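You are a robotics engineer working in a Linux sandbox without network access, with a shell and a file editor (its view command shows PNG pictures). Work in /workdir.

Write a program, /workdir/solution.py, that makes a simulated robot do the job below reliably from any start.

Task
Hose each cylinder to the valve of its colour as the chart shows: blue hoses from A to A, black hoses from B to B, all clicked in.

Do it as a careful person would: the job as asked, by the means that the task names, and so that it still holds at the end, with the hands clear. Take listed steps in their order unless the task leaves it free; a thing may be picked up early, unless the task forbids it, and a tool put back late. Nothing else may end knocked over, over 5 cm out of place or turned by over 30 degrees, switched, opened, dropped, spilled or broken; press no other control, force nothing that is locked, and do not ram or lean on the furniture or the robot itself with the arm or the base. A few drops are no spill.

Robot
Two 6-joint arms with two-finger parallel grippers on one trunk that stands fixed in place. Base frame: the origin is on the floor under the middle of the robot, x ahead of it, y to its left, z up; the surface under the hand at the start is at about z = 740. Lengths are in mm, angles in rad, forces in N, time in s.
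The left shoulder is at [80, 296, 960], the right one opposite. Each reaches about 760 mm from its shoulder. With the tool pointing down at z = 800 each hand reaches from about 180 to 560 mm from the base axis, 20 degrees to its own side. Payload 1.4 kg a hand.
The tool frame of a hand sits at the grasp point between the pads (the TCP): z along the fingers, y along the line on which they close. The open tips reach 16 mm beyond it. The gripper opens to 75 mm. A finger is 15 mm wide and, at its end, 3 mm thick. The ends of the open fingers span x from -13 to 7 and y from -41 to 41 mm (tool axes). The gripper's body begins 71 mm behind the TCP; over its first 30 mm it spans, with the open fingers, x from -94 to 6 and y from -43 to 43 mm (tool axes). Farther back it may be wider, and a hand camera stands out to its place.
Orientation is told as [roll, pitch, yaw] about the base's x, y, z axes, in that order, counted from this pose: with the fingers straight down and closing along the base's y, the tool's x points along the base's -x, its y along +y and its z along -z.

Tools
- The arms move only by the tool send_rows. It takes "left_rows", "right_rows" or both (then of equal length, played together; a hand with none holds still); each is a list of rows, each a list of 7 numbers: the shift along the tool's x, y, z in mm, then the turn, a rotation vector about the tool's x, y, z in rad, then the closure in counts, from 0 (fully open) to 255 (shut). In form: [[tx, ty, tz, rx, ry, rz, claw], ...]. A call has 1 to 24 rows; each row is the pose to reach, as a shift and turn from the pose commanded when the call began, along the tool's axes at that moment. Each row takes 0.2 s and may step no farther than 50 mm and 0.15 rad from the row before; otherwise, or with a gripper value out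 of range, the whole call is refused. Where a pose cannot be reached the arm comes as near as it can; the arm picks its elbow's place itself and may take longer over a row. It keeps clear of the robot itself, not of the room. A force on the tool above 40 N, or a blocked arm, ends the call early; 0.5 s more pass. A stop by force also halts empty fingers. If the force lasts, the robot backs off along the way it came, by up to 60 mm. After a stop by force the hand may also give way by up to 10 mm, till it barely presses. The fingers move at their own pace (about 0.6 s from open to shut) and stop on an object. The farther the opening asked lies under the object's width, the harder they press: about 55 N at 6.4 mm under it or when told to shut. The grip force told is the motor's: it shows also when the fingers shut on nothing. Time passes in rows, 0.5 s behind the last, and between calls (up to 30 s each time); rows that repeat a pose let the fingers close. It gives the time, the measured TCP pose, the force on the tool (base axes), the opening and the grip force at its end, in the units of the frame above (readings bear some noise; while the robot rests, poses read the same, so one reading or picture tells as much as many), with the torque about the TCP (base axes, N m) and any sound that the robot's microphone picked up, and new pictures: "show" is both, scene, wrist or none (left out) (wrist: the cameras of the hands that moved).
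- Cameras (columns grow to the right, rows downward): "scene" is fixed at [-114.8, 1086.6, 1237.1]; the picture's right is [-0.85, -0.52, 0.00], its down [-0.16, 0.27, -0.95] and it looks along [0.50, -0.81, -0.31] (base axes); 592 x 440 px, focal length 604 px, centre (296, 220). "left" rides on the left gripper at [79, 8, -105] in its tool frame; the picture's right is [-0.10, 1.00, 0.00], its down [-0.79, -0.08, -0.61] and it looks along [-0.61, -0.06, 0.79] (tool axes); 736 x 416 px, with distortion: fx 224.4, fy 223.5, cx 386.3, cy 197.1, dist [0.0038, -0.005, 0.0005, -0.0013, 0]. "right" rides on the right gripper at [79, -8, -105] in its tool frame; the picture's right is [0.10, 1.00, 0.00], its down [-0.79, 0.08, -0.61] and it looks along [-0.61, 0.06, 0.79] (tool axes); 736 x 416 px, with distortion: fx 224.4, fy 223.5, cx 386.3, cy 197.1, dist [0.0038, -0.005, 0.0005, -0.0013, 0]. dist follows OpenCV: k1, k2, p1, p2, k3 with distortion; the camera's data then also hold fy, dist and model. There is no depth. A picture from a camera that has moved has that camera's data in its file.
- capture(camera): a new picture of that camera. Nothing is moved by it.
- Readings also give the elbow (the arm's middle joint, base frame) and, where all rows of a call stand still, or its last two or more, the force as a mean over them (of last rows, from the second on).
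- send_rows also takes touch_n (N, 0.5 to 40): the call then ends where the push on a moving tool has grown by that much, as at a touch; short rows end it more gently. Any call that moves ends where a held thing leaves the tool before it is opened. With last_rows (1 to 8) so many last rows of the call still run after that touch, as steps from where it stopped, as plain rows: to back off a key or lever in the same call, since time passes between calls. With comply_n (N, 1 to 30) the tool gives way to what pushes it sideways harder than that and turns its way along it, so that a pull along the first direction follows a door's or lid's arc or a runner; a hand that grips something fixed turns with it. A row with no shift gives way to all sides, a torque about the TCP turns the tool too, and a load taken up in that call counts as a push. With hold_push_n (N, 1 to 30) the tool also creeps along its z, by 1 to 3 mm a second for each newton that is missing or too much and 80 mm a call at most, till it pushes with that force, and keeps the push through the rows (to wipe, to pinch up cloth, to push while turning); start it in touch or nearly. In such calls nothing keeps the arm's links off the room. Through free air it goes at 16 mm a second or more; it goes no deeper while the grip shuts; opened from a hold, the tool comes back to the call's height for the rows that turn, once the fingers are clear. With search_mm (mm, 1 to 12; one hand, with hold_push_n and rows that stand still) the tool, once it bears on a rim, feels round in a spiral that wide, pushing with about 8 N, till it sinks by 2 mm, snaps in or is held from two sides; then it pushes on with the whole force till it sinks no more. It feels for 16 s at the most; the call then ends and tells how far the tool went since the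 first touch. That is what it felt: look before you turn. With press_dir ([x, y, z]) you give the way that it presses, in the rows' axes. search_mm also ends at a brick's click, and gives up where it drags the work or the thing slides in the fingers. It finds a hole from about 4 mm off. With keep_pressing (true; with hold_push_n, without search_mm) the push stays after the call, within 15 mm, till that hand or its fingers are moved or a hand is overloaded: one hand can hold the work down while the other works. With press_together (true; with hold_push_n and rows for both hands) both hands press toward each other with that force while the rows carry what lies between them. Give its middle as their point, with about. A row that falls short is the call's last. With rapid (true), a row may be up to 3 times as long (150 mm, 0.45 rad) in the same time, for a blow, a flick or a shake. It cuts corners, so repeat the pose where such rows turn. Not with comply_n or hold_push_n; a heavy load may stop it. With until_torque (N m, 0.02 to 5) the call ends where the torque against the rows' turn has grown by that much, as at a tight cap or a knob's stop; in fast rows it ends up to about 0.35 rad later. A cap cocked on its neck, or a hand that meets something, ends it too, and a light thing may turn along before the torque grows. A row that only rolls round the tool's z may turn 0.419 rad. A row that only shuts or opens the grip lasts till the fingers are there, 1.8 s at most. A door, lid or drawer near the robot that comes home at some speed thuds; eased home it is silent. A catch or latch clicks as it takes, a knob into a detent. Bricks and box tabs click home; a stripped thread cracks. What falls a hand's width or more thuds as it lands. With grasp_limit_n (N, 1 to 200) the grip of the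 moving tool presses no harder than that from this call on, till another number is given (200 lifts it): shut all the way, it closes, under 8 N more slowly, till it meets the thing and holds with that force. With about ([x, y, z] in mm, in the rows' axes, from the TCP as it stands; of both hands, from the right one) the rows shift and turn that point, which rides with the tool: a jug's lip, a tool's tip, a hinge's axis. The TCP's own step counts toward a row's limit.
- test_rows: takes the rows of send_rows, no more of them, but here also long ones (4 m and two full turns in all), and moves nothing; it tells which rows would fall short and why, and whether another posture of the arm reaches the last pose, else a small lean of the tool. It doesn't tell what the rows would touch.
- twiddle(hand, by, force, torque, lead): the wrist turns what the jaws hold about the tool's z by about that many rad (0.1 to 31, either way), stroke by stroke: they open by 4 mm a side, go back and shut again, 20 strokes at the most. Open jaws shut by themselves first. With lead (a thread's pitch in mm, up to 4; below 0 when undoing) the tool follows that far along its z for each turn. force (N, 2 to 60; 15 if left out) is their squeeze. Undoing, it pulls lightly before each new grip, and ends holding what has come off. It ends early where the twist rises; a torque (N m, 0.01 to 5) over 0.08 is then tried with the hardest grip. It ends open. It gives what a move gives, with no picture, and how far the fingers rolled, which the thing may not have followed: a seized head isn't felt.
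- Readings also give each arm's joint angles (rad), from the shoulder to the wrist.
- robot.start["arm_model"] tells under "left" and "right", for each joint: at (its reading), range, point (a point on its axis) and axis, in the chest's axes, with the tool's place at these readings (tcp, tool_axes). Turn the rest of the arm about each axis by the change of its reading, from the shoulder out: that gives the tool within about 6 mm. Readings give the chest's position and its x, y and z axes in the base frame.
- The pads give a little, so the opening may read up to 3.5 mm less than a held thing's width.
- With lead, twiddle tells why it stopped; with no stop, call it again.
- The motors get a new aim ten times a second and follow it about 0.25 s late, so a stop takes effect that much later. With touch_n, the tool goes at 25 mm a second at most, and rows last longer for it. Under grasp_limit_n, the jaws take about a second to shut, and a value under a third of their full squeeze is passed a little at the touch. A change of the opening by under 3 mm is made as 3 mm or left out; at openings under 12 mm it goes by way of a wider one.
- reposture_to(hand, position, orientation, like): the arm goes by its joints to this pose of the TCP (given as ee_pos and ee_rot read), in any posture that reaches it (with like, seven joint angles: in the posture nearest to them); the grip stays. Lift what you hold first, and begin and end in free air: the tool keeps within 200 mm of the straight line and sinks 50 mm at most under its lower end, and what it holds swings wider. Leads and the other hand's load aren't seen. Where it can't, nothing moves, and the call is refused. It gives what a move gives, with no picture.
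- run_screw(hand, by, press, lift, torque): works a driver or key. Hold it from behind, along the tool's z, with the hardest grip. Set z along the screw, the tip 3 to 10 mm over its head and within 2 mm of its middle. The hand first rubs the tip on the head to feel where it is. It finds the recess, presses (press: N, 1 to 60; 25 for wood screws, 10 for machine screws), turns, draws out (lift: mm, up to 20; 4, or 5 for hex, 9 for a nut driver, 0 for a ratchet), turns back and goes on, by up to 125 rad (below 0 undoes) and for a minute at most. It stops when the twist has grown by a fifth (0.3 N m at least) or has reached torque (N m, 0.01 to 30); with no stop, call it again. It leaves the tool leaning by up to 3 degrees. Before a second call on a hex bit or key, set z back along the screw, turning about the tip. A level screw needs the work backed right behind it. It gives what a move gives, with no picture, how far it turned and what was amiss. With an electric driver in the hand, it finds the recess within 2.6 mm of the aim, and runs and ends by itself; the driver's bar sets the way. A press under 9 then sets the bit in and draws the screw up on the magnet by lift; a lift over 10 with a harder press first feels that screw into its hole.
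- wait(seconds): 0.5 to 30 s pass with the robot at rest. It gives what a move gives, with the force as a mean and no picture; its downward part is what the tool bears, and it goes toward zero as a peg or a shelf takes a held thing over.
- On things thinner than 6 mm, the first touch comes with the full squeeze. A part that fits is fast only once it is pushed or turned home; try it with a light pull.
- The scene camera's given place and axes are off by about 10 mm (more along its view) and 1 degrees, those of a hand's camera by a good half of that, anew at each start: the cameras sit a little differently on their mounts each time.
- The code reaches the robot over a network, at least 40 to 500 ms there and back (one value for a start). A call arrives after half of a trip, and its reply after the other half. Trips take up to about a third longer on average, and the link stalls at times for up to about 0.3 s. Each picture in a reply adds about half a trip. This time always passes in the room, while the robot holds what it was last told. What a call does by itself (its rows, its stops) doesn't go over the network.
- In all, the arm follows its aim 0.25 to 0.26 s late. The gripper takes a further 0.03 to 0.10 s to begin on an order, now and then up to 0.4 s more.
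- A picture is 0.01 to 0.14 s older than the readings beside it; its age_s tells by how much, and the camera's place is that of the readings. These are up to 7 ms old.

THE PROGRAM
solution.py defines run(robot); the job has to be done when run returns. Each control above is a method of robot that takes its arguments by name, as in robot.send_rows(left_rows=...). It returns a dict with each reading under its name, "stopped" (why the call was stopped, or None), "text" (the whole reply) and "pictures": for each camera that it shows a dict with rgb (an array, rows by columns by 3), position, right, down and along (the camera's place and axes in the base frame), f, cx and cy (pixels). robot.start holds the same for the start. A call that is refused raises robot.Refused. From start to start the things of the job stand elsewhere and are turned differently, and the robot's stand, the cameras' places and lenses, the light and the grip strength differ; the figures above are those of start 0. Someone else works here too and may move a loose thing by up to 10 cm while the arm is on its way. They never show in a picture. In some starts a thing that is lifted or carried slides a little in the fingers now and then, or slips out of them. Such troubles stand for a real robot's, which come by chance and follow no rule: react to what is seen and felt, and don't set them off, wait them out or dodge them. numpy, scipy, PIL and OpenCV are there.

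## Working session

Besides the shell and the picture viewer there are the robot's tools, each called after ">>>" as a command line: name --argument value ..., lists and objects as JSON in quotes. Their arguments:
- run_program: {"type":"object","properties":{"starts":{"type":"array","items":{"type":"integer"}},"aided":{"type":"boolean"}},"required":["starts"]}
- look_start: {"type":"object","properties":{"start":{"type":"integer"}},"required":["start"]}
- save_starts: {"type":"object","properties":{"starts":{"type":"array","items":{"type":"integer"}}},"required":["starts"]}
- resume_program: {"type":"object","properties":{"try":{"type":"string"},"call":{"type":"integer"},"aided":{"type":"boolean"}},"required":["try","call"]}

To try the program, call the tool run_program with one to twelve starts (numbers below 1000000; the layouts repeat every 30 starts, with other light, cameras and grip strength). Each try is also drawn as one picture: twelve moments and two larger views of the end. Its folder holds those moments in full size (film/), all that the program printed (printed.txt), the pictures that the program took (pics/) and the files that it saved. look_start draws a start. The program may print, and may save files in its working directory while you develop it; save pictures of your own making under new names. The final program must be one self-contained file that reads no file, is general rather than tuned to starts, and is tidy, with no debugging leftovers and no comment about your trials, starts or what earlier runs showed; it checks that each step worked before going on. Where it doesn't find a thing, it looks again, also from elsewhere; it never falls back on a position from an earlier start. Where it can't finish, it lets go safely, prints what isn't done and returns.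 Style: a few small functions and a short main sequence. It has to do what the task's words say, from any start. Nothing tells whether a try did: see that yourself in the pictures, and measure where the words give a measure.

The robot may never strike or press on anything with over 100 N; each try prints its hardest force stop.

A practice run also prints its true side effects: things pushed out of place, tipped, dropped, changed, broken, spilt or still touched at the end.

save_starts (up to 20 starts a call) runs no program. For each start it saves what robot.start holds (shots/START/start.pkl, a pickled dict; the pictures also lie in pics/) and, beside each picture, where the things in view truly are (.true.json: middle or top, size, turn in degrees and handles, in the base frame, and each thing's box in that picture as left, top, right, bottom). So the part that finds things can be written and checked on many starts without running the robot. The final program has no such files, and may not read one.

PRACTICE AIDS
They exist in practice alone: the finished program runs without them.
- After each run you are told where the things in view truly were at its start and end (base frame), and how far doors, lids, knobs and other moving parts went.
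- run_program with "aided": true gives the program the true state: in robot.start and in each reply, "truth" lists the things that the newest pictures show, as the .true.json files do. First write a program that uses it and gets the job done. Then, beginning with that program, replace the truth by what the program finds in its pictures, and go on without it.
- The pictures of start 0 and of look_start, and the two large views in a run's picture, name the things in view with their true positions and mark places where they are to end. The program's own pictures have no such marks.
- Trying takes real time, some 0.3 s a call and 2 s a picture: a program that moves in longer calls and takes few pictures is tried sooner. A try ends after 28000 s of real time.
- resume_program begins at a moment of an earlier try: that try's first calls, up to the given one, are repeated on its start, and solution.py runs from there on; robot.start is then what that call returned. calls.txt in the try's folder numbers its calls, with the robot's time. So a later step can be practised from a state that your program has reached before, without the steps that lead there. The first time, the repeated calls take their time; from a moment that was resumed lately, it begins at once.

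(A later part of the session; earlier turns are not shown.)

>>> run_program --starts '[138,140,142,144,145,146,147,148,149,127,123,141]' --aided true

```text
start 138: the program ran to its end; ended at 1486 s after 942 calls; force stops 0; side effects: none; picture: runs/055_start138/film.png
truly, at the start (base frame, mm): blue air hose middle [276.0, 403.0, 744.0]; blue hose plug middle [305.0, 304.0, 746.0], turned 34.0 degrees; blue hose plug middle [356.0, 338.0, 746.0], turned 34.0 degrees; blue air hose middle [387.0, 437.0, 744.0]; blue hose plug middle [405.0, 336.0, 746.0], turned 27.0 degrees; blue hose plug middle [460.0, 364.0, 746.0], turned 27.0 degrees; blue air hose middle [567.0, 388.0, 744.0]; blue hose plug middle [512.0, 301.0, 746.0], turned -15.0 degrees; blue hose plug middle [572.0, 285.0, 746.0], turned -15.0 degrees; black air hose middle [240.0, -255.0, 744.0]; black hose plug middle [264.0, -155.0, 746.0], turned -31.0 degrees; black hose plug middle [317.0, -187.0, 746.0], turned -31.0 degrees; black air hose middle [413.0, -287.0, 744.0]; black hose plug middle [424.0, -185.0, 746.0], turned -23.0 degrees; black hose plug middle [481.0, -209.0, 746.0], turned -23.0 degrees; black air hose middle [592.0, -318.0, 744.0]
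truly, at the end (base frame, mm): blue air hose middle [456.0, 121.0, 870.0]; blue hose plug middle [450.0, 56.0, 788.0], turned 132.0 degrees; blue hose plug middle [506.0, 194.0, 788.0], turned -156.0 degrees; blue air hose middle [457.0, 125.0, 873.0]; blue hose plug middle [395.0, 194.0, 788.0], turned -176.0 degrees; blue hose plug middle [506.0, 56.0, 788.0], turned 179.0 degrees; blue air hose middle [421.0, 127.0, 880.0]; blue hose plug middle [450.0, 194.0, 788.0], turned -145.0 degrees; blue hose plug middle [394.0, 55.0, 788.0], turned 142.0 degrees; black air hose middle [447.0, 45.0, 871.0]; black hose plug middle [506.0, -40.0, 787.0], turned 169.0 degrees; black hose plug middle [395.0, 142.0, 788.0], turned -146.0 degrees; black air hose middle [472.0, 54.0, 873.0]; black hose plug middle [450.0, -39.0, 788.0], turned 173.0 degrees; black hose plug middle [506.0, 142.0, 788.0], turned 177.0 degrees; black air hose middle [429.0, 53.0, 872.0]

start 140: the program ran to its end; ended at 1719 s after 1295 calls; force stops 0; side effects: air blue hose1 b is still touched; picture: runs/055_start140/film.png
truly, at the start (base frame, mm): blue air hose middle [303.0, 256.0, 744.0]; blue hose plug middle [237.0, 176.0, 746.0], turned -22.0 degrees; blue hose plug middle [294.0, 153.0, 747.0], turned -22.0 degrees; blue air hose middle [404.0, 314.0, 744.0]; blue hose plug middle [360.0, 220.0, 746.0], turned -8.0 degrees; blue hose plug middle [421.0, 212.0, 746.0], turned -8.0 degrees; blue air hose middle [496.0, 337.0, 744.0]; blue hose plug middle [499.0, 234.0, 746.0], turned 19.0 degrees; blue hose plug middle [558.0, 254.0, 746.0], turned 19.0 degrees; black air hose middle [240.0, -313.0, 744.0]; black hose plug middle [231.0, -210.0,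 746.0], turned -12.0 degrees; black hose plug middle [292.0, -223.0, 746.0], turned -12.0 degrees; black air hose middle [371.0, -400.0, 744.0]; black hose plug middle [308.0, -317.0, 746.0], turned 20.0 degrees; black hose plug middle [367.0, -296.0, 746.0], turned 20.0 degrees; black air hose middle [496.0, -339.0, 744.0]
truly, at the end (base frame, mm): blue air hose middle [418.0, 34.0, 878.0]; blue hose plug middle [456.0, 94.0, 788.0], turned -153.0 degrees; blue hose plug middle [400.0, -44.0, 788.0], turned 144.0 degrees; blue air hose middle [306.0, -3.0, 967.0]; blue hose plug middle [281.0, -12.0, 854.0], turned -125.0 degrees; blue hose plug middle [298.0, 55.0, 979.0], turned 2.0 degrees; blue air hose middle [362.0, 30.0, 864.0]; blue hose plug middle [345.0, -44.0, 790.0], turned 164.0 degrees; blue hose plug middle [400.0, 94.0, 788.0], turned -145.0 degrees; black air hose middle [240.0, -313.0, 744.0]; black hose plug middle [231.0, -210.0, 746.0], turned -12.0 degrees; black hose plug middle [292.0, -223.0, 746.0], turned -12.0 degrees; black air hose middle [368.0, -51.0, 875.0]; black hose plug middle [345.0, -138.0, 791.0], turned 154.0 degrees; black hose plug middle [400.0, 41.0, 789.0], turned -160.0 degrees; black air hose middle [423.0, -46.0, 874.0]
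TimeoutError

start 142: the program ran to its end; ended at 1711 s after 1017 calls; force stops 0; side effects: none; picture: runs/055_start142/film.png
truly, at the start (base frame, mm): blue air hose middle [271.0, 387.0, 744.0]; blue hose plug middle [291.0, 286.0, 746.0], turned 29.0 degrees; blue hose plug middle [345.0, 315.0, 746.0], turned 29.0 degrees; blue air hose middle [444.0, 395.0, 744.0]; blue hose plug middle [393.0, 305.0, 746.0], turned -12.0 degrees; blue hose plug middle [454.0, 292.0, 746.0], turned -12.0 degrees; blue air hose middle [607.0, 438.0, 744.0]; blue hose plug middle [546.0, 355.0, 746.0], turned -19.0 degrees; blue hose plug middle [605.0, 335.0, 746.0], turned -19.0 degrees; black air hose middle [288.0, -302.0, 744.0]; black hose plug middle [256.0, -204.0, 746.0], turned 0.0 degrees; black hose plug middle [318.0, -204.0, 746.0], turned 0.0 degrees; black air hose middle [448.0, -251.0, 746.0]; black hose plug middle [428.0, -150.0, 746.0], turned -6.0 degrees; black hose plug middle [489.0, -155.0, 746.0], turned -7.0 degrees; black air hose middle [485.0, -311.0, 744.0]
truly, at the end (base frame, mm): blue air hose middle [477.0, 126.0, 880.0]; blue hose plug middle [506.0, 194.0, 787.0], turned -152.0 degrees; blue hose plug middle [450.0, 55.0, 787.0], turned 153.0 degrees; blue air hose middle [451.0, 122.0, 874.0]; blue hose plug middle [394.0, 194.0, 788.0], turned -176.0 degrees; blue hose plug middle [506.0, 55.0, 787.0], turned -178.0 degrees; blue air hose middle [607.0, 438.0, 744.0]; blue hose plug middle [546.0, 355.0, 746.0], turned -19.0 degrees; blue hose plug middle [605.0, 335.0, 746.0], turned -19.0 degrees; black air hose middle [468.0, 54.0, 872.0]; black hose plug middle [450.0, -39.0, 788.0], turned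 172.0 degrees; black hose plug middle [506.0, 142.0, 787.0], turned 173.0 degrees; black air hose middle [463.0, -93.0, 768.0]; black hose plug middle [421.0, -180.0, 749.0], turned 19.0 degrees; black hose plug middle [473.0, -192.0, 747.0], turned -2.0 degrees; black air hose middle [317.0, -425.0, 760.0]
TimeoutError

start 144: the program ran to its end; ended at 1856 s after 1363 calls; force stops 0; side effects: air black hose2 a is still touched; picture: runs/055_start144/film.png
truly, at the start (base frame, mm): blue air hose middle [225.0, 390.0, 744.0]; blue hose plug middle [180.0, 298.0, 746.0], turned -9.0 degrees; blue hose plug middle [241.0, 288.0, 746.0], turned -9.0 degrees; blue air hose middle [448.0, 398.0, 744.0]; blue hose plug middle [372.0, 328.0, 746.0], turned -30.0 degrees; blue hose plug middle [426.0, 297.0, 746.0], turned -30.0 degrees; blue air hose middle [552.0, 394.0, 744.0]; blue hose plug middle [476.0, 324.0, 746.0], turned -30.0 degrees; blue hose plug middle [530.0, 293.0, 746.0], turned -30.0 degrees; black air hose middle [231.0, -225.0, 744.0]; black hose plug middle [212.0, -123.0, 746.0], turned -7.0 degrees; black hose plug middle [273.0, -131.0, 746.0], turned -7.0 degrees; black air hose middle [356.0, -309.0, 744.0]; black hose plug middle [306.0, -219.0, 746.0], turned 11.0 degrees; black hose plug middle [366.0, -206.0, 746.0], turned 12.0 degrees; black air hose middle [470.0, -332.0, 744.0]
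truly, at the end (base frame, mm): blue air hose middle [366.0, 131.0, 878.0]; blue hose plug middle [400.0, 194.0, 788.0], turned -139.0 degrees; blue hose plug middle [345.0, 55.0, 788.0], turned 164.0 degrees; blue air hose middle [419.0, 128.0, 879.0]; blue hose plug middle [456.0, 194.0, 788.0], turned -155.0 degrees; blue hose plug middle [400.0, 55.0, 787.0], turned 146.0 degrees; blue air hose middle [423.0, 139.0, 870.0]; blue hose plug middle [346.0, 195.0, 788.0], turned -139.0 degrees; blue hose plug middle [456.0, 56.0, 788.0], turned 175.0 degrees; black air hose middle [416.0, 57.0, 875.0]; black hose plug middle [456.0, 142.0, 788.0], turned -174.0 degrees; black hose plug middle [400.0, -39.0, 788.0], turned -178.0 degrees; black air hose middle [369.0, 53.0, 873.0]; black hose plug middle [344.0, -39.0, 788.0], turned 171.0 degrees; black hose plug middle [400.0, 142.0, 788.0], turned -165.0 degrees; black air hose middle [240.0, -13.0, 988.0]
TimeoutError

start 145: the program ran to its end; ended at 1812 s after 1077 calls; force stops 0; side effects: none; picture: runs/055_start145/film.png
truly, at the start (base frame, mm): blue air hose middle [404.0, 236.0, 744.0]; blue hose plug middle [347.0, 148.0, 746.0], turned -16.0 degrees; blue hose plug middle [404.0, 136.0, 746.0], turned -20.0 degrees; blue air hose middle [503.0, 247.0, 747.0]; blue hose plug middle [522.0, 153.0, 747.0], turned 180.0 degrees; blue hose plug middle [542.0, 162.0, 748.0], turned -143.0 degrees; blue air hose middle [594.0, 280.0, 744.0]; blue hose plug middle [596.0, 177.0, 746.0], turned 19.0 degrees; blue hose plug middle [655.0, 197.0, 746.0], turned 19.0 degrees; black air hose middle [385.0, -356.0, 744.0]; black hose plug middle [319.0, -277.0, 746.0], turned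 22.0 degrees; black hose plug middle [376.0, -253.0, 746.0], turned 22.0 degrees; black air hose middle [528.0, -410.0, 750.0]; black hose plug middle [458.0, -347.0, 747.0], turned -122.0 degrees; black hose plug middle [493.0, -321.0, 747.0], turned -169.0 degrees; black air hose middle [592.0, -405.0, 744.0]
truly, at the end (base frame, mm): blue air hose middle [529.0, -26.0, 880.0]; blue hose plug middle [556.0, 44.0, 787.0], turned -152.0 degrees; blue hose plug middle [500.0, -95.0, 787.0], turned 156.0 degrees; blue air hose middle [463.0, -27.0, 877.0]; blue hose plug middle [500.0, 44.0, 788.0], turned 36.0 degrees; blue hose plug middle [444.0, -95.0, 787.0], turned -50.0 degrees; blue air hose middle [502.0, -37.0, 872.0]; blue hose plug middle [445.0, 44.0, 788.0], turned -172.0 degrees; blue hose plug middle [556.0, -95.0, 787.0], turned 175.0 degrees; black air hose middle [521.0, -95.0, 871.0]; black hose plug middle [500.0, -189.0, 788.0], turned 168.0 degrees; black hose plug middle [556.0, -8.0, 788.0], turned 175.0 degrees; black air hose middle [480.0, -103.0, 874.0]; black hose plug middle [500.0, -8.0, 788.0], turned -22.0 degrees; black hose plug middle [444.0, -189.0, 788.0], turned -4.0 degrees; black air hose middle [498.0, -97.0, 871.0]

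start 146: the program ran to its end; ended at 1704 s after 1064 calls; force stops 1, the hardest at 40 N; side effects: air black hose1 a is still touched; picture: runs/055_start146/film.png
truly, at the start (base frame, mm): blue air hose middle [310.0, 399.0, 751.0]; blue hose plug middle [257.0, 313.0, 746.0], turned -15.0 degrees; blue hose plug middle [317.0, 297.0, 747.0], turned -15.0 degrees; blue air hose middle [330.0, 476.0, 744.0]; blue hose plug middle [345.0, 374.0, 746.0], turned 26.0 degrees; blue hose plug middle [401.0, 401.0, 746.0], turned 26.0 degrees; blue air hose middle [556.0, 496.0, 744.0]; blue hose plug middle [522.0, 399.0, 746.0], turned -2.0 degrees; blue hose plug middle [584.0, 397.0, 746.0], turned -2.0 degrees; black air hose middle [323.0, -129.0, 747.0]; black hose plug middle [252.0, -57.0, 746.0], turned 30.0 degrees; black hose plug middle [306.0, -26.0, 746.0], turned 30.0 degrees; black air hose middle [372.0, -215.0, 744.0]; black hose plug middle [369.0, -112.0, 746.0], turned -16.0 degrees; black hose plug middle [429.0, -129.0, 746.0], turned -16.0 degrees; black air hose middle [491.0, -281.0, 744.0]
truly, at the end (base frame, mm): blue air hose middle [331.0, 162.0, 752.0]; blue hose plug middle [312.0, 241.0, 750.0], turned -143.0 degrees; blue hose plug middle [300.0, 251.0, 764.0], turned 179.0 degrees; blue air hose middle [468.0, 173.0, 878.0]; blue hose plug middle [506.0, 244.0, 787.0], turned -153.0 degrees; blue hose plug middle [450.0, 105.0, 787.0], turned 177.0 degrees; blue air hose middle [453.0, 178.0, 876.0]; blue hose plug middle [394.0, 244.0, 787.0], turned -173.0 degrees; blue hose plug middle [506.0, 106.0, 788.0], turned 179.0 degrees; black air hose middle [413.0, 109.0, 876.0]; black hose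 plug middle [450.0, 192.0, 787.0], turned -166.0 degrees; black hose plug middle [394.0, 11.0, 788.0], turned 178.0 degrees; black air hose middle [315.0, -347.0, 840.0]; black hose plug middle [276.0, -260.0, 918.0], turned 6.0 degrees; black hose plug middle [361.0, -257.0, 750.0], turned -44.0 degrees; black air hose middle [471.0, 104.0, 874.0]
TimeoutError

start 147: the program ran to its end; ended at 1181 s after 908 calls; force stops 0; side effects: none; picture: runs/055_start147/film.png
truly, at the start (base frame, mm): blue air hose middle [360.0, 323.0, 744.0]; blue hose plug middle [314.0, 231.0, 746.0], turned -9.0 degrees; blue hose plug middle [375.0, 221.0, 746.0], turned -9.0 degrees; blue air hose middle [437.0, 345.0, 744.0]; blue hose plug middle [408.0, 246.0, 746.0], turned 1.0 degrees; blue hose plug middle [470.0, 248.0, 746.0], turned 1.0 degrees; blue air hose middle [587.0, 341.0, 744.0]; blue hose plug middle [540.0, 250.0, 746.0], turned -10.0 degrees; blue hose plug middle [601.0, 239.0, 746.0], turned -10.0 degrees; black air hose middle [242.0, -366.0, 744.0]; black hose plug middle [232.0, -263.0, 746.0], turned -12.0 degrees; black hose plug middle [293.0, -276.0, 746.0], turned -12.0 degrees; black air hose middle [403.0, -362.0, 744.0]; black hose plug middle [386.0, -260.0, 746.0], turned -8.0 degrees; black hose plug middle [448.0, -269.0, 746.0], turned -8.0 degrees; black air hose middle [584.0, -367.0, 744.0]
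truly, at the end (base frame, mm): blue air hose middle [466.0, 26.0, 877.0]; blue hose plug middle [506.0, 94.0, 788.0], turned -154.0 degrees; blue hose plug middle [450.0, -45.0, 788.0], turned 176.0 degrees; blue air hose middle [428.0, 24.0, 880.0]; blue hose plug middle [450.0, 94.0, 787.0], turned -144.0 degrees; blue hose plug middle [395.0, -45.0, 788.0], turned 152.0 degrees; blue air hose middle [454.0, 29.0, 876.0]; blue hose plug middle [395.0, 95.0, 788.0], turned -175.0 degrees; blue hose plug middle [506.0, -44.0, 788.0], turned -171.0 degrees; black air hose middle [439.0, -55.0, 870.0]; black hose plug middle [506.0, -140.0, 787.0], turned 170.0 degrees; black hose plug middle [394.0, 42.0, 788.0], turned -144.0 degrees; black air hose middle [426.0, -47.0, 872.0]; black hose plug middle [394.0, -140.0, 787.0], turned 178.0 degrees; black hose plug middle [450.0, 42.0, 788.0], turned -174.0 degrees; black air hose middle [473.0, -45.0, 873.0]

start 148: the program ran to its end; ended at 1385 s after 1003 calls; force stops 0; side effects: none; picture: runs/055_start148/film.png
truly, at the start (base frame, mm): blue air hose middle [383.0, 445.0, 744.0]; blue hose plug middle [351.0, 347.0, 746.0], turned -1.0 degrees; blue hose plug middle [413.0, 346.0, 746.0], turned -1.0 degrees; blue air hose middle [386.0, 367.0, 752.0]; blue hose plug middle [396.0, 265.0, 746.0], turned 25.0 degrees; blue hose plug middle [452.0, 291.0, 746.0], turned 25.0 degrees; blue air hose middle [504.0, 411.0, 744.0]; blue hose plug middle [503.0, 308.0, 746.0], turned 17.0 degrees; blue hose plug middle [563.0, 326.0, 746.0], turned 17.0 degrees; black air hose middle [334.0, -286.0, 744.0]; black hose plug middle [331.0, -182.0, 746.0], turned -16.0 degrees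; black hose plug middle [391.0, -199.0, 746.0], turned -16.0 degrees; black air hose middle [533.0, -258.0, 746.0]; black hose plug middle [469.0, -175.0, 746.0], turned 22.0 degrees; black hose plug middle [525.0, -158.0, 747.0], turned 24.0 degrees; black air hose middle [611.0, -243.0, 746.0]
truly, at the end (base frame, mm): blue air hose middle [498.0, 120.0, 874.0]; blue hose plug middle [444.0, 194.0, 787.0], turned -177.0 degrees; blue hose plug middle [556.0, 55.0, 787.0], turned -179.0 degrees; blue air hose middle [462.0, 132.0, 878.0]; blue hose plug middle [500.0, 194.0, 788.0], turned -145.0 degrees; blue hose plug middle [444.0, 55.0, 787.0], turned 140.0 degrees; blue air hose middle [524.0, 126.0, 879.0]; blue hose plug middle [556.0, 194.0, 787.0], turned -154.0 degrees; blue hose plug middle [500.0, 55.0, 787.0], turned 153.0 degrees; black air hose middle [516.0, 55.0, 871.0]; black hose plug middle [500.0, -39.0, 788.0], turned 174.0 degrees; black hose plug middle [556.0, 142.0, 787.0], turned 172.0 degrees; black air hose middle [505.0, 58.0, 872.0]; black hose plug middle [556.0, -39.0, 788.0], turned 168.0 degrees; black hose plug middle [444.0, 142.0, 788.0], turned -154.0 degrees; black air hose middle [477.0, 47.0, 875.0]

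start 149: the program ran to its end; ended at 1194 s after 941 calls; force stops 2, the hardest at 40 N; side effects: none; picture: runs/055_start149/film.png
truly, at the start (base frame, mm): blue air hose middle [362.0, 364.0, 746.0]; blue hose plug middle [372.0, 261.0, 746.0], turned 23.0 degrees; blue hose plug middle [437.0, 289.0, 747.0], turned 29.0 degrees; blue air hose middle [448.0, 290.0, 744.0]; blue hose plug middle [473.0, 190.0, 746.0], turned 32.0 degrees; blue hose plug middle [526.0, 222.0, 746.0], turned 32.0 degrees; blue air hose middle [595.0, 354.0, 744.0]; blue hose plug middle [600.0, 251.0, 746.0], turned 20.0 degrees; blue hose plug middle [658.0, 272.0, 746.0], turned 20.0 degrees; black air hose middle [394.0, -315.0, 744.0]; black hose plug middle [335.0, -231.0, 746.0], turned 18.0 degrees; black hose plug middle [394.0, -212.0, 746.0], turned 18.0 degrees; black air hose middle [484.0, -376.0, 744.0]; black hose plug middle [444.0, -280.0, 746.0], turned 5.0 degrees; black hose plug middle [506.0, -276.0, 746.0], turned 6.0 degrees; black air hose middle [548.0, -448.0, 746.0]
truly, at the end (base frame, mm): blue air hose middle [503.0, 21.0, 874.0]; blue hose plug middle [444.0, 94.0, 788.0], turned -177.0 degrees; blue hose plug middle [556.0, -45.0, 787.0], turned 177.0 degrees; blue air hose middle [482.0, 22.0, 879.0]; blue hose plug middle [500.0, 94.0, 787.0], turned -144.0 degrees; blue hose plug middle [444.0, -45.0, 787.0], turned 137.0 degrees; blue air hose middle [530.0, 24.0, 880.0]; blue hose plug middle [556.0, 94.0, 788.0], turned -154.0 degrees; blue hose plug middle [500.0, -45.0, 788.0], turned 152.0 degrees; black air hose middle [523.0, -50.0, 872.0]; black hose plug middle [500.0, -140.0, 787.0], turned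 175.0 degrees; black hose plug middle [556.0, 42.0, 788.0], turned 170.0 degrees; black air hose middle [487.0, -50.0, 871.0]; black hose plug middle [444.0, -140.0, 787.0], turned 178.0 degrees; black hose plug middle [500.0, 43.0, 787.0], turned 169.0 degrees; black air hose middle [504.0, -43.0, 872.0]

start 127: the program ran to its end; ended at 1958 s after 1315 calls; force stops 0; side effects: air black hose2 a is still touched; picture: runs/055_start127/film.png
truly, at the start (base frame, mm): blue air hose middle [241.0, 350.0, 744.0]; blue hose plug middle [239.0, 247.0, 746.0], turned 17.0 degrees; blue hose plug middle [299.0, 265.0, 746.0], turned 17.0 degrees; blue air hose middle [419.0, 368.0, 744.0]; blue hose plug middle [375.0, 275.0, 746.0], turned -7.0 degrees; blue hose plug middle [437.0, 267.0, 746.0], turned -7.0 degrees; blue air hose middle [546.0, 250.0, 744.0]; blue hose plug middle [554.0, 148.0, 746.0], turned 22.0 degrees; blue hose plug middle [612.0, 171.0, 746.0], turned 22.0 degrees; black air hose middle [229.0, -262.0, 744.0]; black hose plug middle [203.0, -162.0, 746.0], turned -3.0 degrees; black hose plug middle [265.0, -165.0, 746.0], turned -3.0 degrees; black air hose middle [434.0, -414.0, 746.0]; black hose plug middle [378.0, -325.0, 747.0], turned 18.0 degrees; black hose plug middle [422.0, -319.0, 747.0], turned 26.0 degrees; black air hose middle [457.0, -353.0, 750.0]
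truly, at the end (base frame, mm): blue air hose middle [418.0, 19.0, 874.0]; blue hose plug middle [400.0, -44.0, 788.0], turned 136.0 degrees; blue hose plug middle [456.0, 94.0, 788.0], turned -156.0 degrees; blue air hose middle [372.0, 25.0, 880.0]; blue hose plug middle [400.0, 94.0, 788.0], turned -142.0 degrees; blue hose plug middle [345.0, -44.0, 788.0], turned 154.0 degrees; blue air hose middle [432.0, 51.0, 845.0]; blue hose plug middle [344.0, 95.0, 787.0], turned -165.0 degrees; blue hose plug middle [456.0, -44.0, 788.0], turned -176.0 degrees; black air hose middle [423.0, -46.0, 876.0]; black hose plug middle [456.0, 42.0, 788.0], turned -161.0 degrees; black hose plug middle [400.0, -140.0, 787.0], turned -179.0 degrees; black air hose middle [373.0, -47.0, 873.0]; black hose plug middle [344.0, -139.0, 788.0], turned 175.0 degrees; black hose plug middle [400.0, 42.0, 788.0], turned -161.0 degrees; black air hose middle [226.0, -9.0, 988.0]
TimeoutError

start 123: the program ran to its end; ended at 1401 s after 932 calls; force stops 2, the hardest at 40 N; side effects: none; picture: runs/055_start123/film.png
truly, at the start (base frame, mm): blue air hose middle [322.0, 179.0, 744.0]; blue hose plug middle [257.0, 100.0, 746.0], turned -24.0 degrees; blue hose plug middle [314.0, 75.0, 746.0], turned -24.0 degrees; blue air hose middle [473.0, 321.0, 744.0]; blue hose plug middle [408.0, 245.0, 746.0], turned -27.0 degrees; blue hose plug middle [463.0, 216.0, 746.0], turned -27.0 degrees; blue air hose middle [562.0, 377.0, 744.0]; blue hose plug middle [504.0, 292.0, 746.0], turned -17.0 degrees; blue hose plug middle [563.0, 274.0, 746.0], turned -17.0 degrees; black air hose middle [308.0, -332.0, 744.0]; black hose plug middle [267.0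, -238.0, 746.0], turned 6.0 degrees; black hose plug middle [329.0, -231.0, 746.0], turned 6.0 degrees; black air hose middle [462.0, -417.0, 744.0]; black hose plug middle [424.0, -321.0, 746.0], turned 4.0 degrees; black hose plug middle [485.0, -317.0, 746.0], turned 4.0 degrees; black air hose middle [614.0, -383.0, 744.0]
truly, at the end (base frame, mm): blue air hose middle [473.0, 24.0, 877.0]; blue hose plug middle [506.0, 94.0, 788.0], turned -153.0 degrees; blue hose plug middle [450.0, -45.0, 788.0], turned 177.0 degrees; blue air hose middle [432.0, 23.0, 880.0]; blue hose plug middle [450.0, 94.0, 787.0], turned -144.0 degrees; blue hose plug middle [394.0, -45.0, 787.0], turned 153.0 degrees; blue air hose middle [458.0, 29.0, 876.0]; blue hose plug middle [395.0, 95.0, 788.0], turned -175.0 degrees; blue hose plug middle [506.0, -44.0, 788.0], turned -159.0 degrees; black air hose middle [476.0, -45.0, 873.0]; black hose plug middle [450.0, -139.0, 788.0], turned 173.0 degrees; black hose plug middle [506.0, 42.0, 788.0], turned 176.0 degrees; black air hose middle [428.0, -46.0, 872.0]; black hose plug middle [394.0, -139.0, 788.0], turned 177.0 degrees; black hose plug middle [450.0, 42.0, 787.0], turned -177.0 degrees; black air hose middle [442.0, -53.0, 871.0]

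start 141: the program ran to its end; ended at 1224 s after 943 calls; force stops 2, the hardest at 40 N; side effects: none; picture: runs/055_start141/film.png
truly, at the start (base frame, mm): blue air hose middle [312.0, 444.0, 744.0]; blue hose plug middle [313.0, 341.0, 746.0], turned 18.0 degrees; blue hose plug middle [372.0, 360.0, 746.0], turned 18.0 degrees; blue air hose middle [500.0, 468.0, 744.0]; blue hose plug middle [472.0, 369.0, 746.0], turned 1.0 degrees; blue hose plug middle [534.0, 371.0, 746.0], turned 1.0 degrees; blue air hose middle [667.0, 488.0, 744.0]; blue hose plug middle [626.0, 393.0, 746.0], turned -6.0 degrees; blue hose plug middle [688.0, 387.0, 746.0], turned -6.0 degrees; black air hose middle [318.0, -185.0, 744.0]; black hose plug middle [346.0, -85.0, 746.0], turned -33.0 degrees; black hose plug middle [398.0, -119.0, 746.0], turned -33.0 degrees; black air hose middle [523.0, -275.0, 745.0]; black hose plug middle [470.0, -192.0, 746.0], turned 16.0 degrees; black hose plug middle [496.0, -182.0, 747.0], turned 35.0 degrees; black air hose middle [559.0, -281.0, 747.0]
truly, at the end (base frame, mm): blue air hose middle [494.0, 163.0, 857.0]; blue hose plug middle [444.0, 244.0, 788.0], turned -175.0 degrees; blue hose plug middle [555.0, 105.0, 788.0], turned 123.0 degrees; blue air hose middle [529.0, 172.0, 880.0]; blue hose plug middle [556.0, 244.0, 788.0], turned -156.0 degrees; blue hose plug middle [500.0, 105.0, 787.0], turned 152.0 degrees; blue air hose middle [468.0, 178.0, 879.0]; blue hose plug middle [500.0, 244.0, 787.0], turned -142.0 degrees; blue hose plug middle [444.0, 105.0, 787.0], turned 136.0 degrees; black air hose middle [522.0, 103.0, 872.0]; black hose plug middle [500.0, 11.0, 788.0],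 turned -179.0 degrees; black hose plug middle [556.0, 192.0, 787.0], turned 174.0 degrees; black air hose middle [509.0, 106.0, 872.0]; black hose plug middle [445.0, 192.0, 788.0], turned 26.0 degrees; black hose plug middle [556.0, 11.0, 788.0], turned -11.0 degrees; black air hose middle [482.0, 105.0, 874.0]
```

```bash
cd /workdir/dev; python3 ev.py 055
```

```text
123 1396s 
   (9,7)@46 ok (8,6)@161 D ok (5,3)@304 ok (4,2)@433 D2 ok (0,10)@614 D ok (1,11)@772 D ok <empty>
127 1958s 
   (9,7)@43 ok (8,6)@158 ok (5,3)@290 D P T l+ r+ L. L* R* =OK 
   (4,2)@443 P T r+ l+ R. R* L* =OK 
   (0,10)@574 !gone@582 D !pinch@599 D !STOP@621 ok (1,11)@752 D P T l-3 l+ r+ L.2 l- l+ L.2 l- l+ L.2 !port@1109 T l+ r+ L.7 l+ L.7 l+ L.7 !port@1315
138 1481s 
   (9,7)@38 P T l+ r+ L.2 l- l+ L* R* =OK 
   (8,6)@202 ok (5,3)@330 D ok (0,10)@484 ok (1,11)@606 D2 ok (4,2)@782 D ok <empty>
140 1719s 
   (9,7)@43 P T l+ r+ L. L* R* =OK 
   (8,6)@164 D P T r+ l+ R. R* L* =OK 
   (5,3)@312 P T l+ r+ L. L* R* =OK 
   (4,2)@436 D P T r+ l+ R. R* L* =OK 
   (0,10)@586 D5 P T !take@948 T r- r+ r-2 r+ !port@1097 T !take@1119 T r+ l+ R.7 r+ R.2 r+ R.2 !port@1295
141 1220s 
   (0,10)@42 ok (9,7)@161 D ok (8,6)@311 !gone@319 D ok (1,11)@472 D ok (5,3)@619 D ok (4,2)@777 D ok <empty>
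142 1693s 
   (9,7)@41 ok (8,6)@155 ok (5,3)@276 P !stand@305 T !take@327 T !take@349 P T !take@397 T !take@421 T !take@445 P T !take@490 T !take@510 T !take@531 D3 P T !take@647 T !take@669 T !take@690 P T !take@734 T !take@757 T !take@779 D !pinch@803 D =FAIL 
   (0,10)@826 ok (1,11)@950 D2 !pinch@991 D
144 1856s 
   (9,7)@38 ok (8,6)@145 P T r+ l+ R. R* L* =OK 
   (5,3)@273 P T l+ r+ L.2 L* R* =OK 
   (4,2)@400 D P T r+ l+ R. R* L* =OK 
   (0,10)@551 D P T r+ l+ R.2 R* L* =OK 
   (1,11)@707 P T l-5 !port@892 T l+ r+ L.2 l-2 l+2 l- l+ L.7 !port@1128 T l+ r+ L.7 l- l+ L.7 l+ L.7 !port@1363
145 1807s 
   (9,7)@46 ok (8,6)@157 !gone@169 D ok (5,3)@311 D !pinch@327 D !pinch@347 P !slip@377 D ok (0,10)@531 !gone@543 D P T r+ l+ R* L. L* =OK 
   (1,11)@692 D2 P T l+ r+ L.3 L* R* =OK 
   (4,2)@912 D P T r+ l+ R. R* L* =OK <empty>
146 1700s 
   (9,7)@44 P T l- l+ r+ L* R* =OK 
   (8,6)@192 D P T r+ l+ R. R* L* =OK 
   (5,3)@336 D P T l+ r+ L* R. R* =OK 
   (0,10)@487 D P T r+3 l+ R.7 r+ R.7 r+2 R.7 !port@793 !stand@805 !stand@818 T !take@838 D P T r+ l+ R* L* Hr w11/-45 =OK 
   (1,11)@1027 D P
147 1176s 
   (9,7)@46 ok (8,6)@161 D ok (5,3)@303 ok (4,2)@432 P T r+ l- l+ R* L* =OK 
   (0,10)@591 D ok (1,11)@743 D ok <empty>
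148 1381s 
   (9,7)@43 P T l+ r+ L.2 l+ L* R* =OK 
   (8,6)@179 ok (5,3)@306 !gone@316 D3 ok (0,10)@517 D3 ok (1,11)@709 P T l+ r+ L. L* R* =OK 
   (4,2)@830 D P T r+ l+ R.4 R* L* =OK <empty>
149 1189s 
   (9,7)@45 D ok (8,6)@180 ok (5,3)@320 D !pinch@339 D ok (0,10)@488 D ok (1,11)@629 ok (4,2)@762 D ok <empty>
```

```bash
cd /workdir/dev; cat n.sh; grep -n "plan\|plate " ../runs/055_start127/notes.txt | cut -c1-300; W=230 ./n.sh 055_start127 752 1320 | grep -v "  plug \|stay" | head -120
```

```text
#!/bin/bash
# n.sh RUN_startS [from to] : compact notes
grep -v '  plug \[\|   T \|colours\|plan \|STEP\|heard' /workdir/runs/$1/notes.txt | awk -v a=${2:-0} -v b=${3:-99999} '{n=substr($1,2)+0} n>=a && n<=b' | sed -E 's/ +/ /g; s/\[ /[/g; s/\.\]/]/g; s/\. / /g' | awk '/ drag /{n=split($0,p,"]"); s=p[1] "]" p[2] "]"; if(n>5) s=s " .." (n-5) ".."; for(i=(n>5?n-2:3);i<n;i++) s=s p[i] "]"; print s p[n]; next} {print}' | cut -c1-${W:-170}
3:[43 85s] plan 9,7 0@-90/0@90 | 8,6 11@-65/294@55[-30,30] | 5,3 112@-80[-30,-30]/0@90 | 4,2 42@-55/295@60[-30,30] | 0,10 23@-90/305@80[0,-32] | 1,11 614@-65*[-30,-30]/1@80 |
4:[43 85s] plate [403.464 -14.672 777.485   0.032] 1.11 19
[752 1140s] DONE (0, 10) True
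[766 1170s] pinch right [406 -380 756] [1.6 0.4 -0.9] 4.6 [-0.6 0.4 -0.3] to [321 -447 766]
[788 1212s] pick right [308 -254 747] clutter 0 0 miss [-0.4 0.2 -4.1] 13.6 [-0.3 -0.2 0.1]
[791 1226s] TIGHT travel right 1.22 15.59
[803 1254s] standing [(0.92, [232.0, -5.0, 741.0]), (0.67, [245.0, -21.0, 741.0])]
[803 1254s] lifted 3.49
[811 1267s] take left [227.1 -8.9 740.2] axis [0.007 0.189 -0.982] miss [-0.98 1.47 0.56 -0 0 0 ] 1.0 13.6
[815 1272s] top q0.52[-3 0.8] q0.57[0 -0.7]
[821 1282s] land left [10.3 -2 6.2] [0 0 0 0 0 0] q0.40[-3.3 1.2] 13.6 1 
[841 1300s] drag left 59 hole -4.7 [10.6 -1.3 1.1] ..8.. 3.5:[-10.2 0.8 1.2] 3.5:[-11.8 -0.2 1 ] press 4.0 side 0.1 upright 1.0
[850 1314s] land left [7.2 -1.9 3.1] [10.5 0.2 6.7] [0 -0.01 0 -0.01 0 0 ] q0.39[-3 1.2] 13.6 1 
[873 1340s] drag left 59 hole -3.3 [10.2 0.6 0.5] ..8.. 4.5:[-4.7 -0.9 0.9] 5.0:[-5.1 -0.8 1.1] press 6.0 side 0.4 upright 1.3
[880 1351s] land left [12 2.4 8.7] [0 -0.01 0 -0.01 0 0 ] q0.37[-3 1.2] 13.6 1 
[901 1375s] drag left 59 hole -2.9 [10.3 2.9 0.4] ..7.. 4.2:[-4.4 -1 -0.1] 4.2:[-4.4 -0.8 -0.6] press 5.0 side 0.3 upright 2.2
[908 1386s] land left [11.3 2.5 6.6] [0 -0.01 0 -0.01 0 0 ] q0.43[-3 1.2] 13.3 1 
[927 1409s] drag left 59 hole -2.3 [9.1 -0.2 0.1] ..6.. 4.8:[-4.8 -1.3 0 ] 5.2:[-5 -1.2 0.1] press 5.0 side -0.0 upright 3.3
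[932 1415s] land right [12.6 2.5 7.3] [0 0 0 0 0 0] q0.63[0 -0.7] 13.6 1 
[946 1431s] drag right 56 hole 0.3 [10 3.6 -1 ] ..4.. 4.0:[-0.4 0.3 -0.4] 4.5:[-0.6 0.3 -0.4] press 4.0 side -0.8 upright 5.8
[947 1433s] pulse left 0.7 24 [-1.8 -1.1 0 ] [-2 -0.5 -0.2] sunk 2.9 False
[949 1438s] pulse left -2.5 22 [-1.3 6.1 1.3] [-1.2 8.2 1 ] sunk 1.8 False
[956 1449s] land left [10.8 -0.3 8.1] [0 -0.01 0 -0.01 0 0 ] q0.29[-2.7 1.4] 13.3 1 
[976 1467s] drag left 59 hole -0.7 [9.6 -0 -0.5] ..8.. 4.5:[-7.5 -0.2 0.4] 4.5:[-8.8 1 0.2] press 4.0 side -0.1 upright 0.6
[983 1478s] land left [11 1.4 6.3] [0 -0.01 0 -0.01 0 0 ] q0.50[-3.5 0.2] 12.2 1 
[1004 1503s] drag left 59 hole -2.9 [8.9 -0.1 0.3] ..7.. 4.5:[-4 0.2 0.7] 5.0:[-4.1 0.2 0.7] press 6.0 side 0.1 upright 2.8
[1005 1506s] pulse left 0.7 24 [-1 0 -0.3] [-1.1 0.7 -0.3] sunk 2.8 False
[1007 1511s] pulse left -2.5 22 [-1.3 1.1 1.4] [-1.3 1.5 0.5] sunk 2.1 False
[1014 1521s] land left [11.1 0.1 7.9] [0 -0.01 0 -0.01 0 0 ] q0.53[-3.5 0.6] 11.9 1 
[1033 1544s] drag left 59 hole -1.8 [9.9 -1.2 -0.1] ..6.. 4.5:[-3.2 -0.5 0.6] 5.0:[-3.6 -0.5 0.5] press 4.0 side 0.6 upright 2.1
[1040 1555s] land left [11.5 2.9 6.2] [0 -0.01 0 -0.01 0 0 ] q0.41[-3.5 0.6] 11.9 1 
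[1063 1582s] drag left 59 hole -1.9 [8.7 0.8 -0 ] ..8.. 5.5:[-4.1 0.2 -0.5] 6.0:[-4.1 -0.5 -0.3] press 6.0 side -0.0 upright 3.4
[1064 1584s] pulse left 0.7 24 [-0.9 0.4 -0.8] [-0.5 -0.5 -1 ] sunk 3.6 False
[1066 1589s] pulse left -2.5 22 [-1 0.7 0.1] [-0.7 0.2 0.3] sunk 2.3 False
[1109 1640s] MISHAP a plug did not go into its port
[1121 1669s] standing [(0.9, [231.0, 5.0, 741.0]), (0.63, [201.0, -1.0, 741.0])]
[1121 1669s] lifted 3.93
[1128 1680s] take left [226 7 741.1] axis [0.022 0.178 -0.984] miss [-3.16 3.57 0.83 -0.01 -0.01 0.01] 1.0 11.9
[1132 1686s] top q0.49[-2.5 0.1] q0.57[0 -1]
[1140 1698s] land left [8.3 0.2 2.9] [10.4 -1.5 5.4] [0 -0.01 -0 0 -0.01 -0 ] q0.29[-2 0.1] 11.9 1 
[1160 1720s] drag left 59 hole -4.8 [9.4 -2.3 1.1] ..7.. 3.5:[-9 0.3 1.3] 4.0:[-9.2 0.3 1.1] press 4.0 side 0.4 upright 4.1
[1165 1725s] land right [12 3.1 7 ] [0 0 0 0 0 0] q0.61[-0.3 -1 ] 13.6 1 
[1181 1743s] drag right 56 hole 0.6 [9.8 3.9 -1.1] ..5.. 3.5:[0.4 0.5 -1 ] 4.0:[0.2 0.5 -0.9] press 4.0 side -0.8 upright 5.4
[1182 1745s] pulse left 0.7 22 [-8.5 -0.3 -1.2] [-7.7 -0.6 -2.4] sunk 5.2 False
[1184 1750s] pulse left -2.5 22 [-7.7 -0.3 -1.5] [-6.7 0.4 -0.3] sunk 3.2 False
[1186 1755s] pulse left 3.8 22 [-5.9 3.6 -0.1] [-5.9 3.7 -0.2] sunk 3.1 False
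[1188 1759s] pulse left 7.0 27 [-5.8 3.3 0.1] [-5.7 3.3 0.1] sunk 2.9 False
[1190 1764s] pulse left 10.1 28 [-5.2 3.5 0.3] [-5.2 3.6 0.6] sunk 2.3 False
[1192 1769s] pulse left 13.3 28 [-5.5 3.5 0.9] [-5.3 3.2 0.9] sunk 2.0 False
[1194 1776s] pulse left -5.6 22 [-3.5 7.8 1 ] [-3.5 9.1 0.1] sunk 2.8 False
[1201 1788s] land left [9 -1.6 5.3] [0 -0.01 -0 0 -0.01 -0 ] q0.31[-2 0.1] 11.9 1 
[1219 1808s] drag left 59 hole -4.5 [8.8 -1.7 1 ] ..6.. 3.5:[-8.8 -0 1.5] 4.0:[-9.2 0 1.6] press 4.0 side 0.4 upright 3.4
[1220 1810s] pulse left 0.7 22 [-8.6 -0.9 -1 ] [-8 -0.9 -2.1] sunk 4.5 False
[1222 1815s] pulse left -2.5 22 [-7.8 -0.9 -1.4] [-7 -2.3 -1.3] sunk 3.7 False
[1224 1819s] pulse left 3.8 22 [-8 -1.1 -1.7] [-8.2 -0.8 -2.5] sunk 4.9 False
[1226 1824s] pulse left 7.0 22 [-7.4 -2.2 -2.1] [-7.5 -2.3 -2.1] sunk 4.5 False
[1228 1828s] pulse left 10.1 28 [-7.3 -2.3 -1.5] [-7.9 -1.5 -1.4] sunk 3.9 False
[1230 1833s] pulse left 13.3 28 [-7.7 -2.1 -1.1] [-8.1 -1.1 -1.2] sunk 3.7 False
[1232 1840s] pulse left -5.6 22 [-4.4 3.1 1.6] [-3.4 4.4 0.8] sunk 1.7 False
[1239 1852s] land left [9.3 -1.6 4.8] [0 -0.01 -0 0 -0.01 -0 ] q0.34[-2.2 0.1] 11.9 1 
[1259 1873s] drag left 59 hole -4.8 [9.6 -1.5 1.1] ..7.. 3.5:[-8.5 -0.3 1.1] 4.0:[-8.8 -0.2 1.3] press 4.0 side 0.5 upright 4.4
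[1260 1876s] pulse left 2.4 24 [-7.9 -1.8 -1.6] [-7 -2.4 -2.3] sunk 5.1 False
[1262 1881s] pulse left -0.7 22 [-6.9 -2.5 -1.8] [-7.4 -1.3 -1.6] sunk 4.4 False
[1264 1885s] pulse left 5.6 22 [-6.8 -2.6 -2 ] [-7.1 -3.1 -2.4] sunk 5.2 False
[1266 1890s] pulse left 8.7 27 [-7.2 -3.2 -1.8] [-7.2 -3 -1.8] sunk 4.6 False
[1268 1895s] pulse left 11.9 28 [-7.5 -2.4 -1.4] [-7.4 -2.9 -1.3] sunk 4.1 False
[1270 1899s] pulse left 15.0 28 [-7.5 -2.3 -1.2] [-7.3 -2.6 -1.1] sunk 3.9 False
[1272 1906s] pulse left -3.9 22 [-5.9 2.1 0.1] [-6 2.8 -0.3] sunk 3.1 False
[1315 1958s] MISHAP a plug did not go into its port
```

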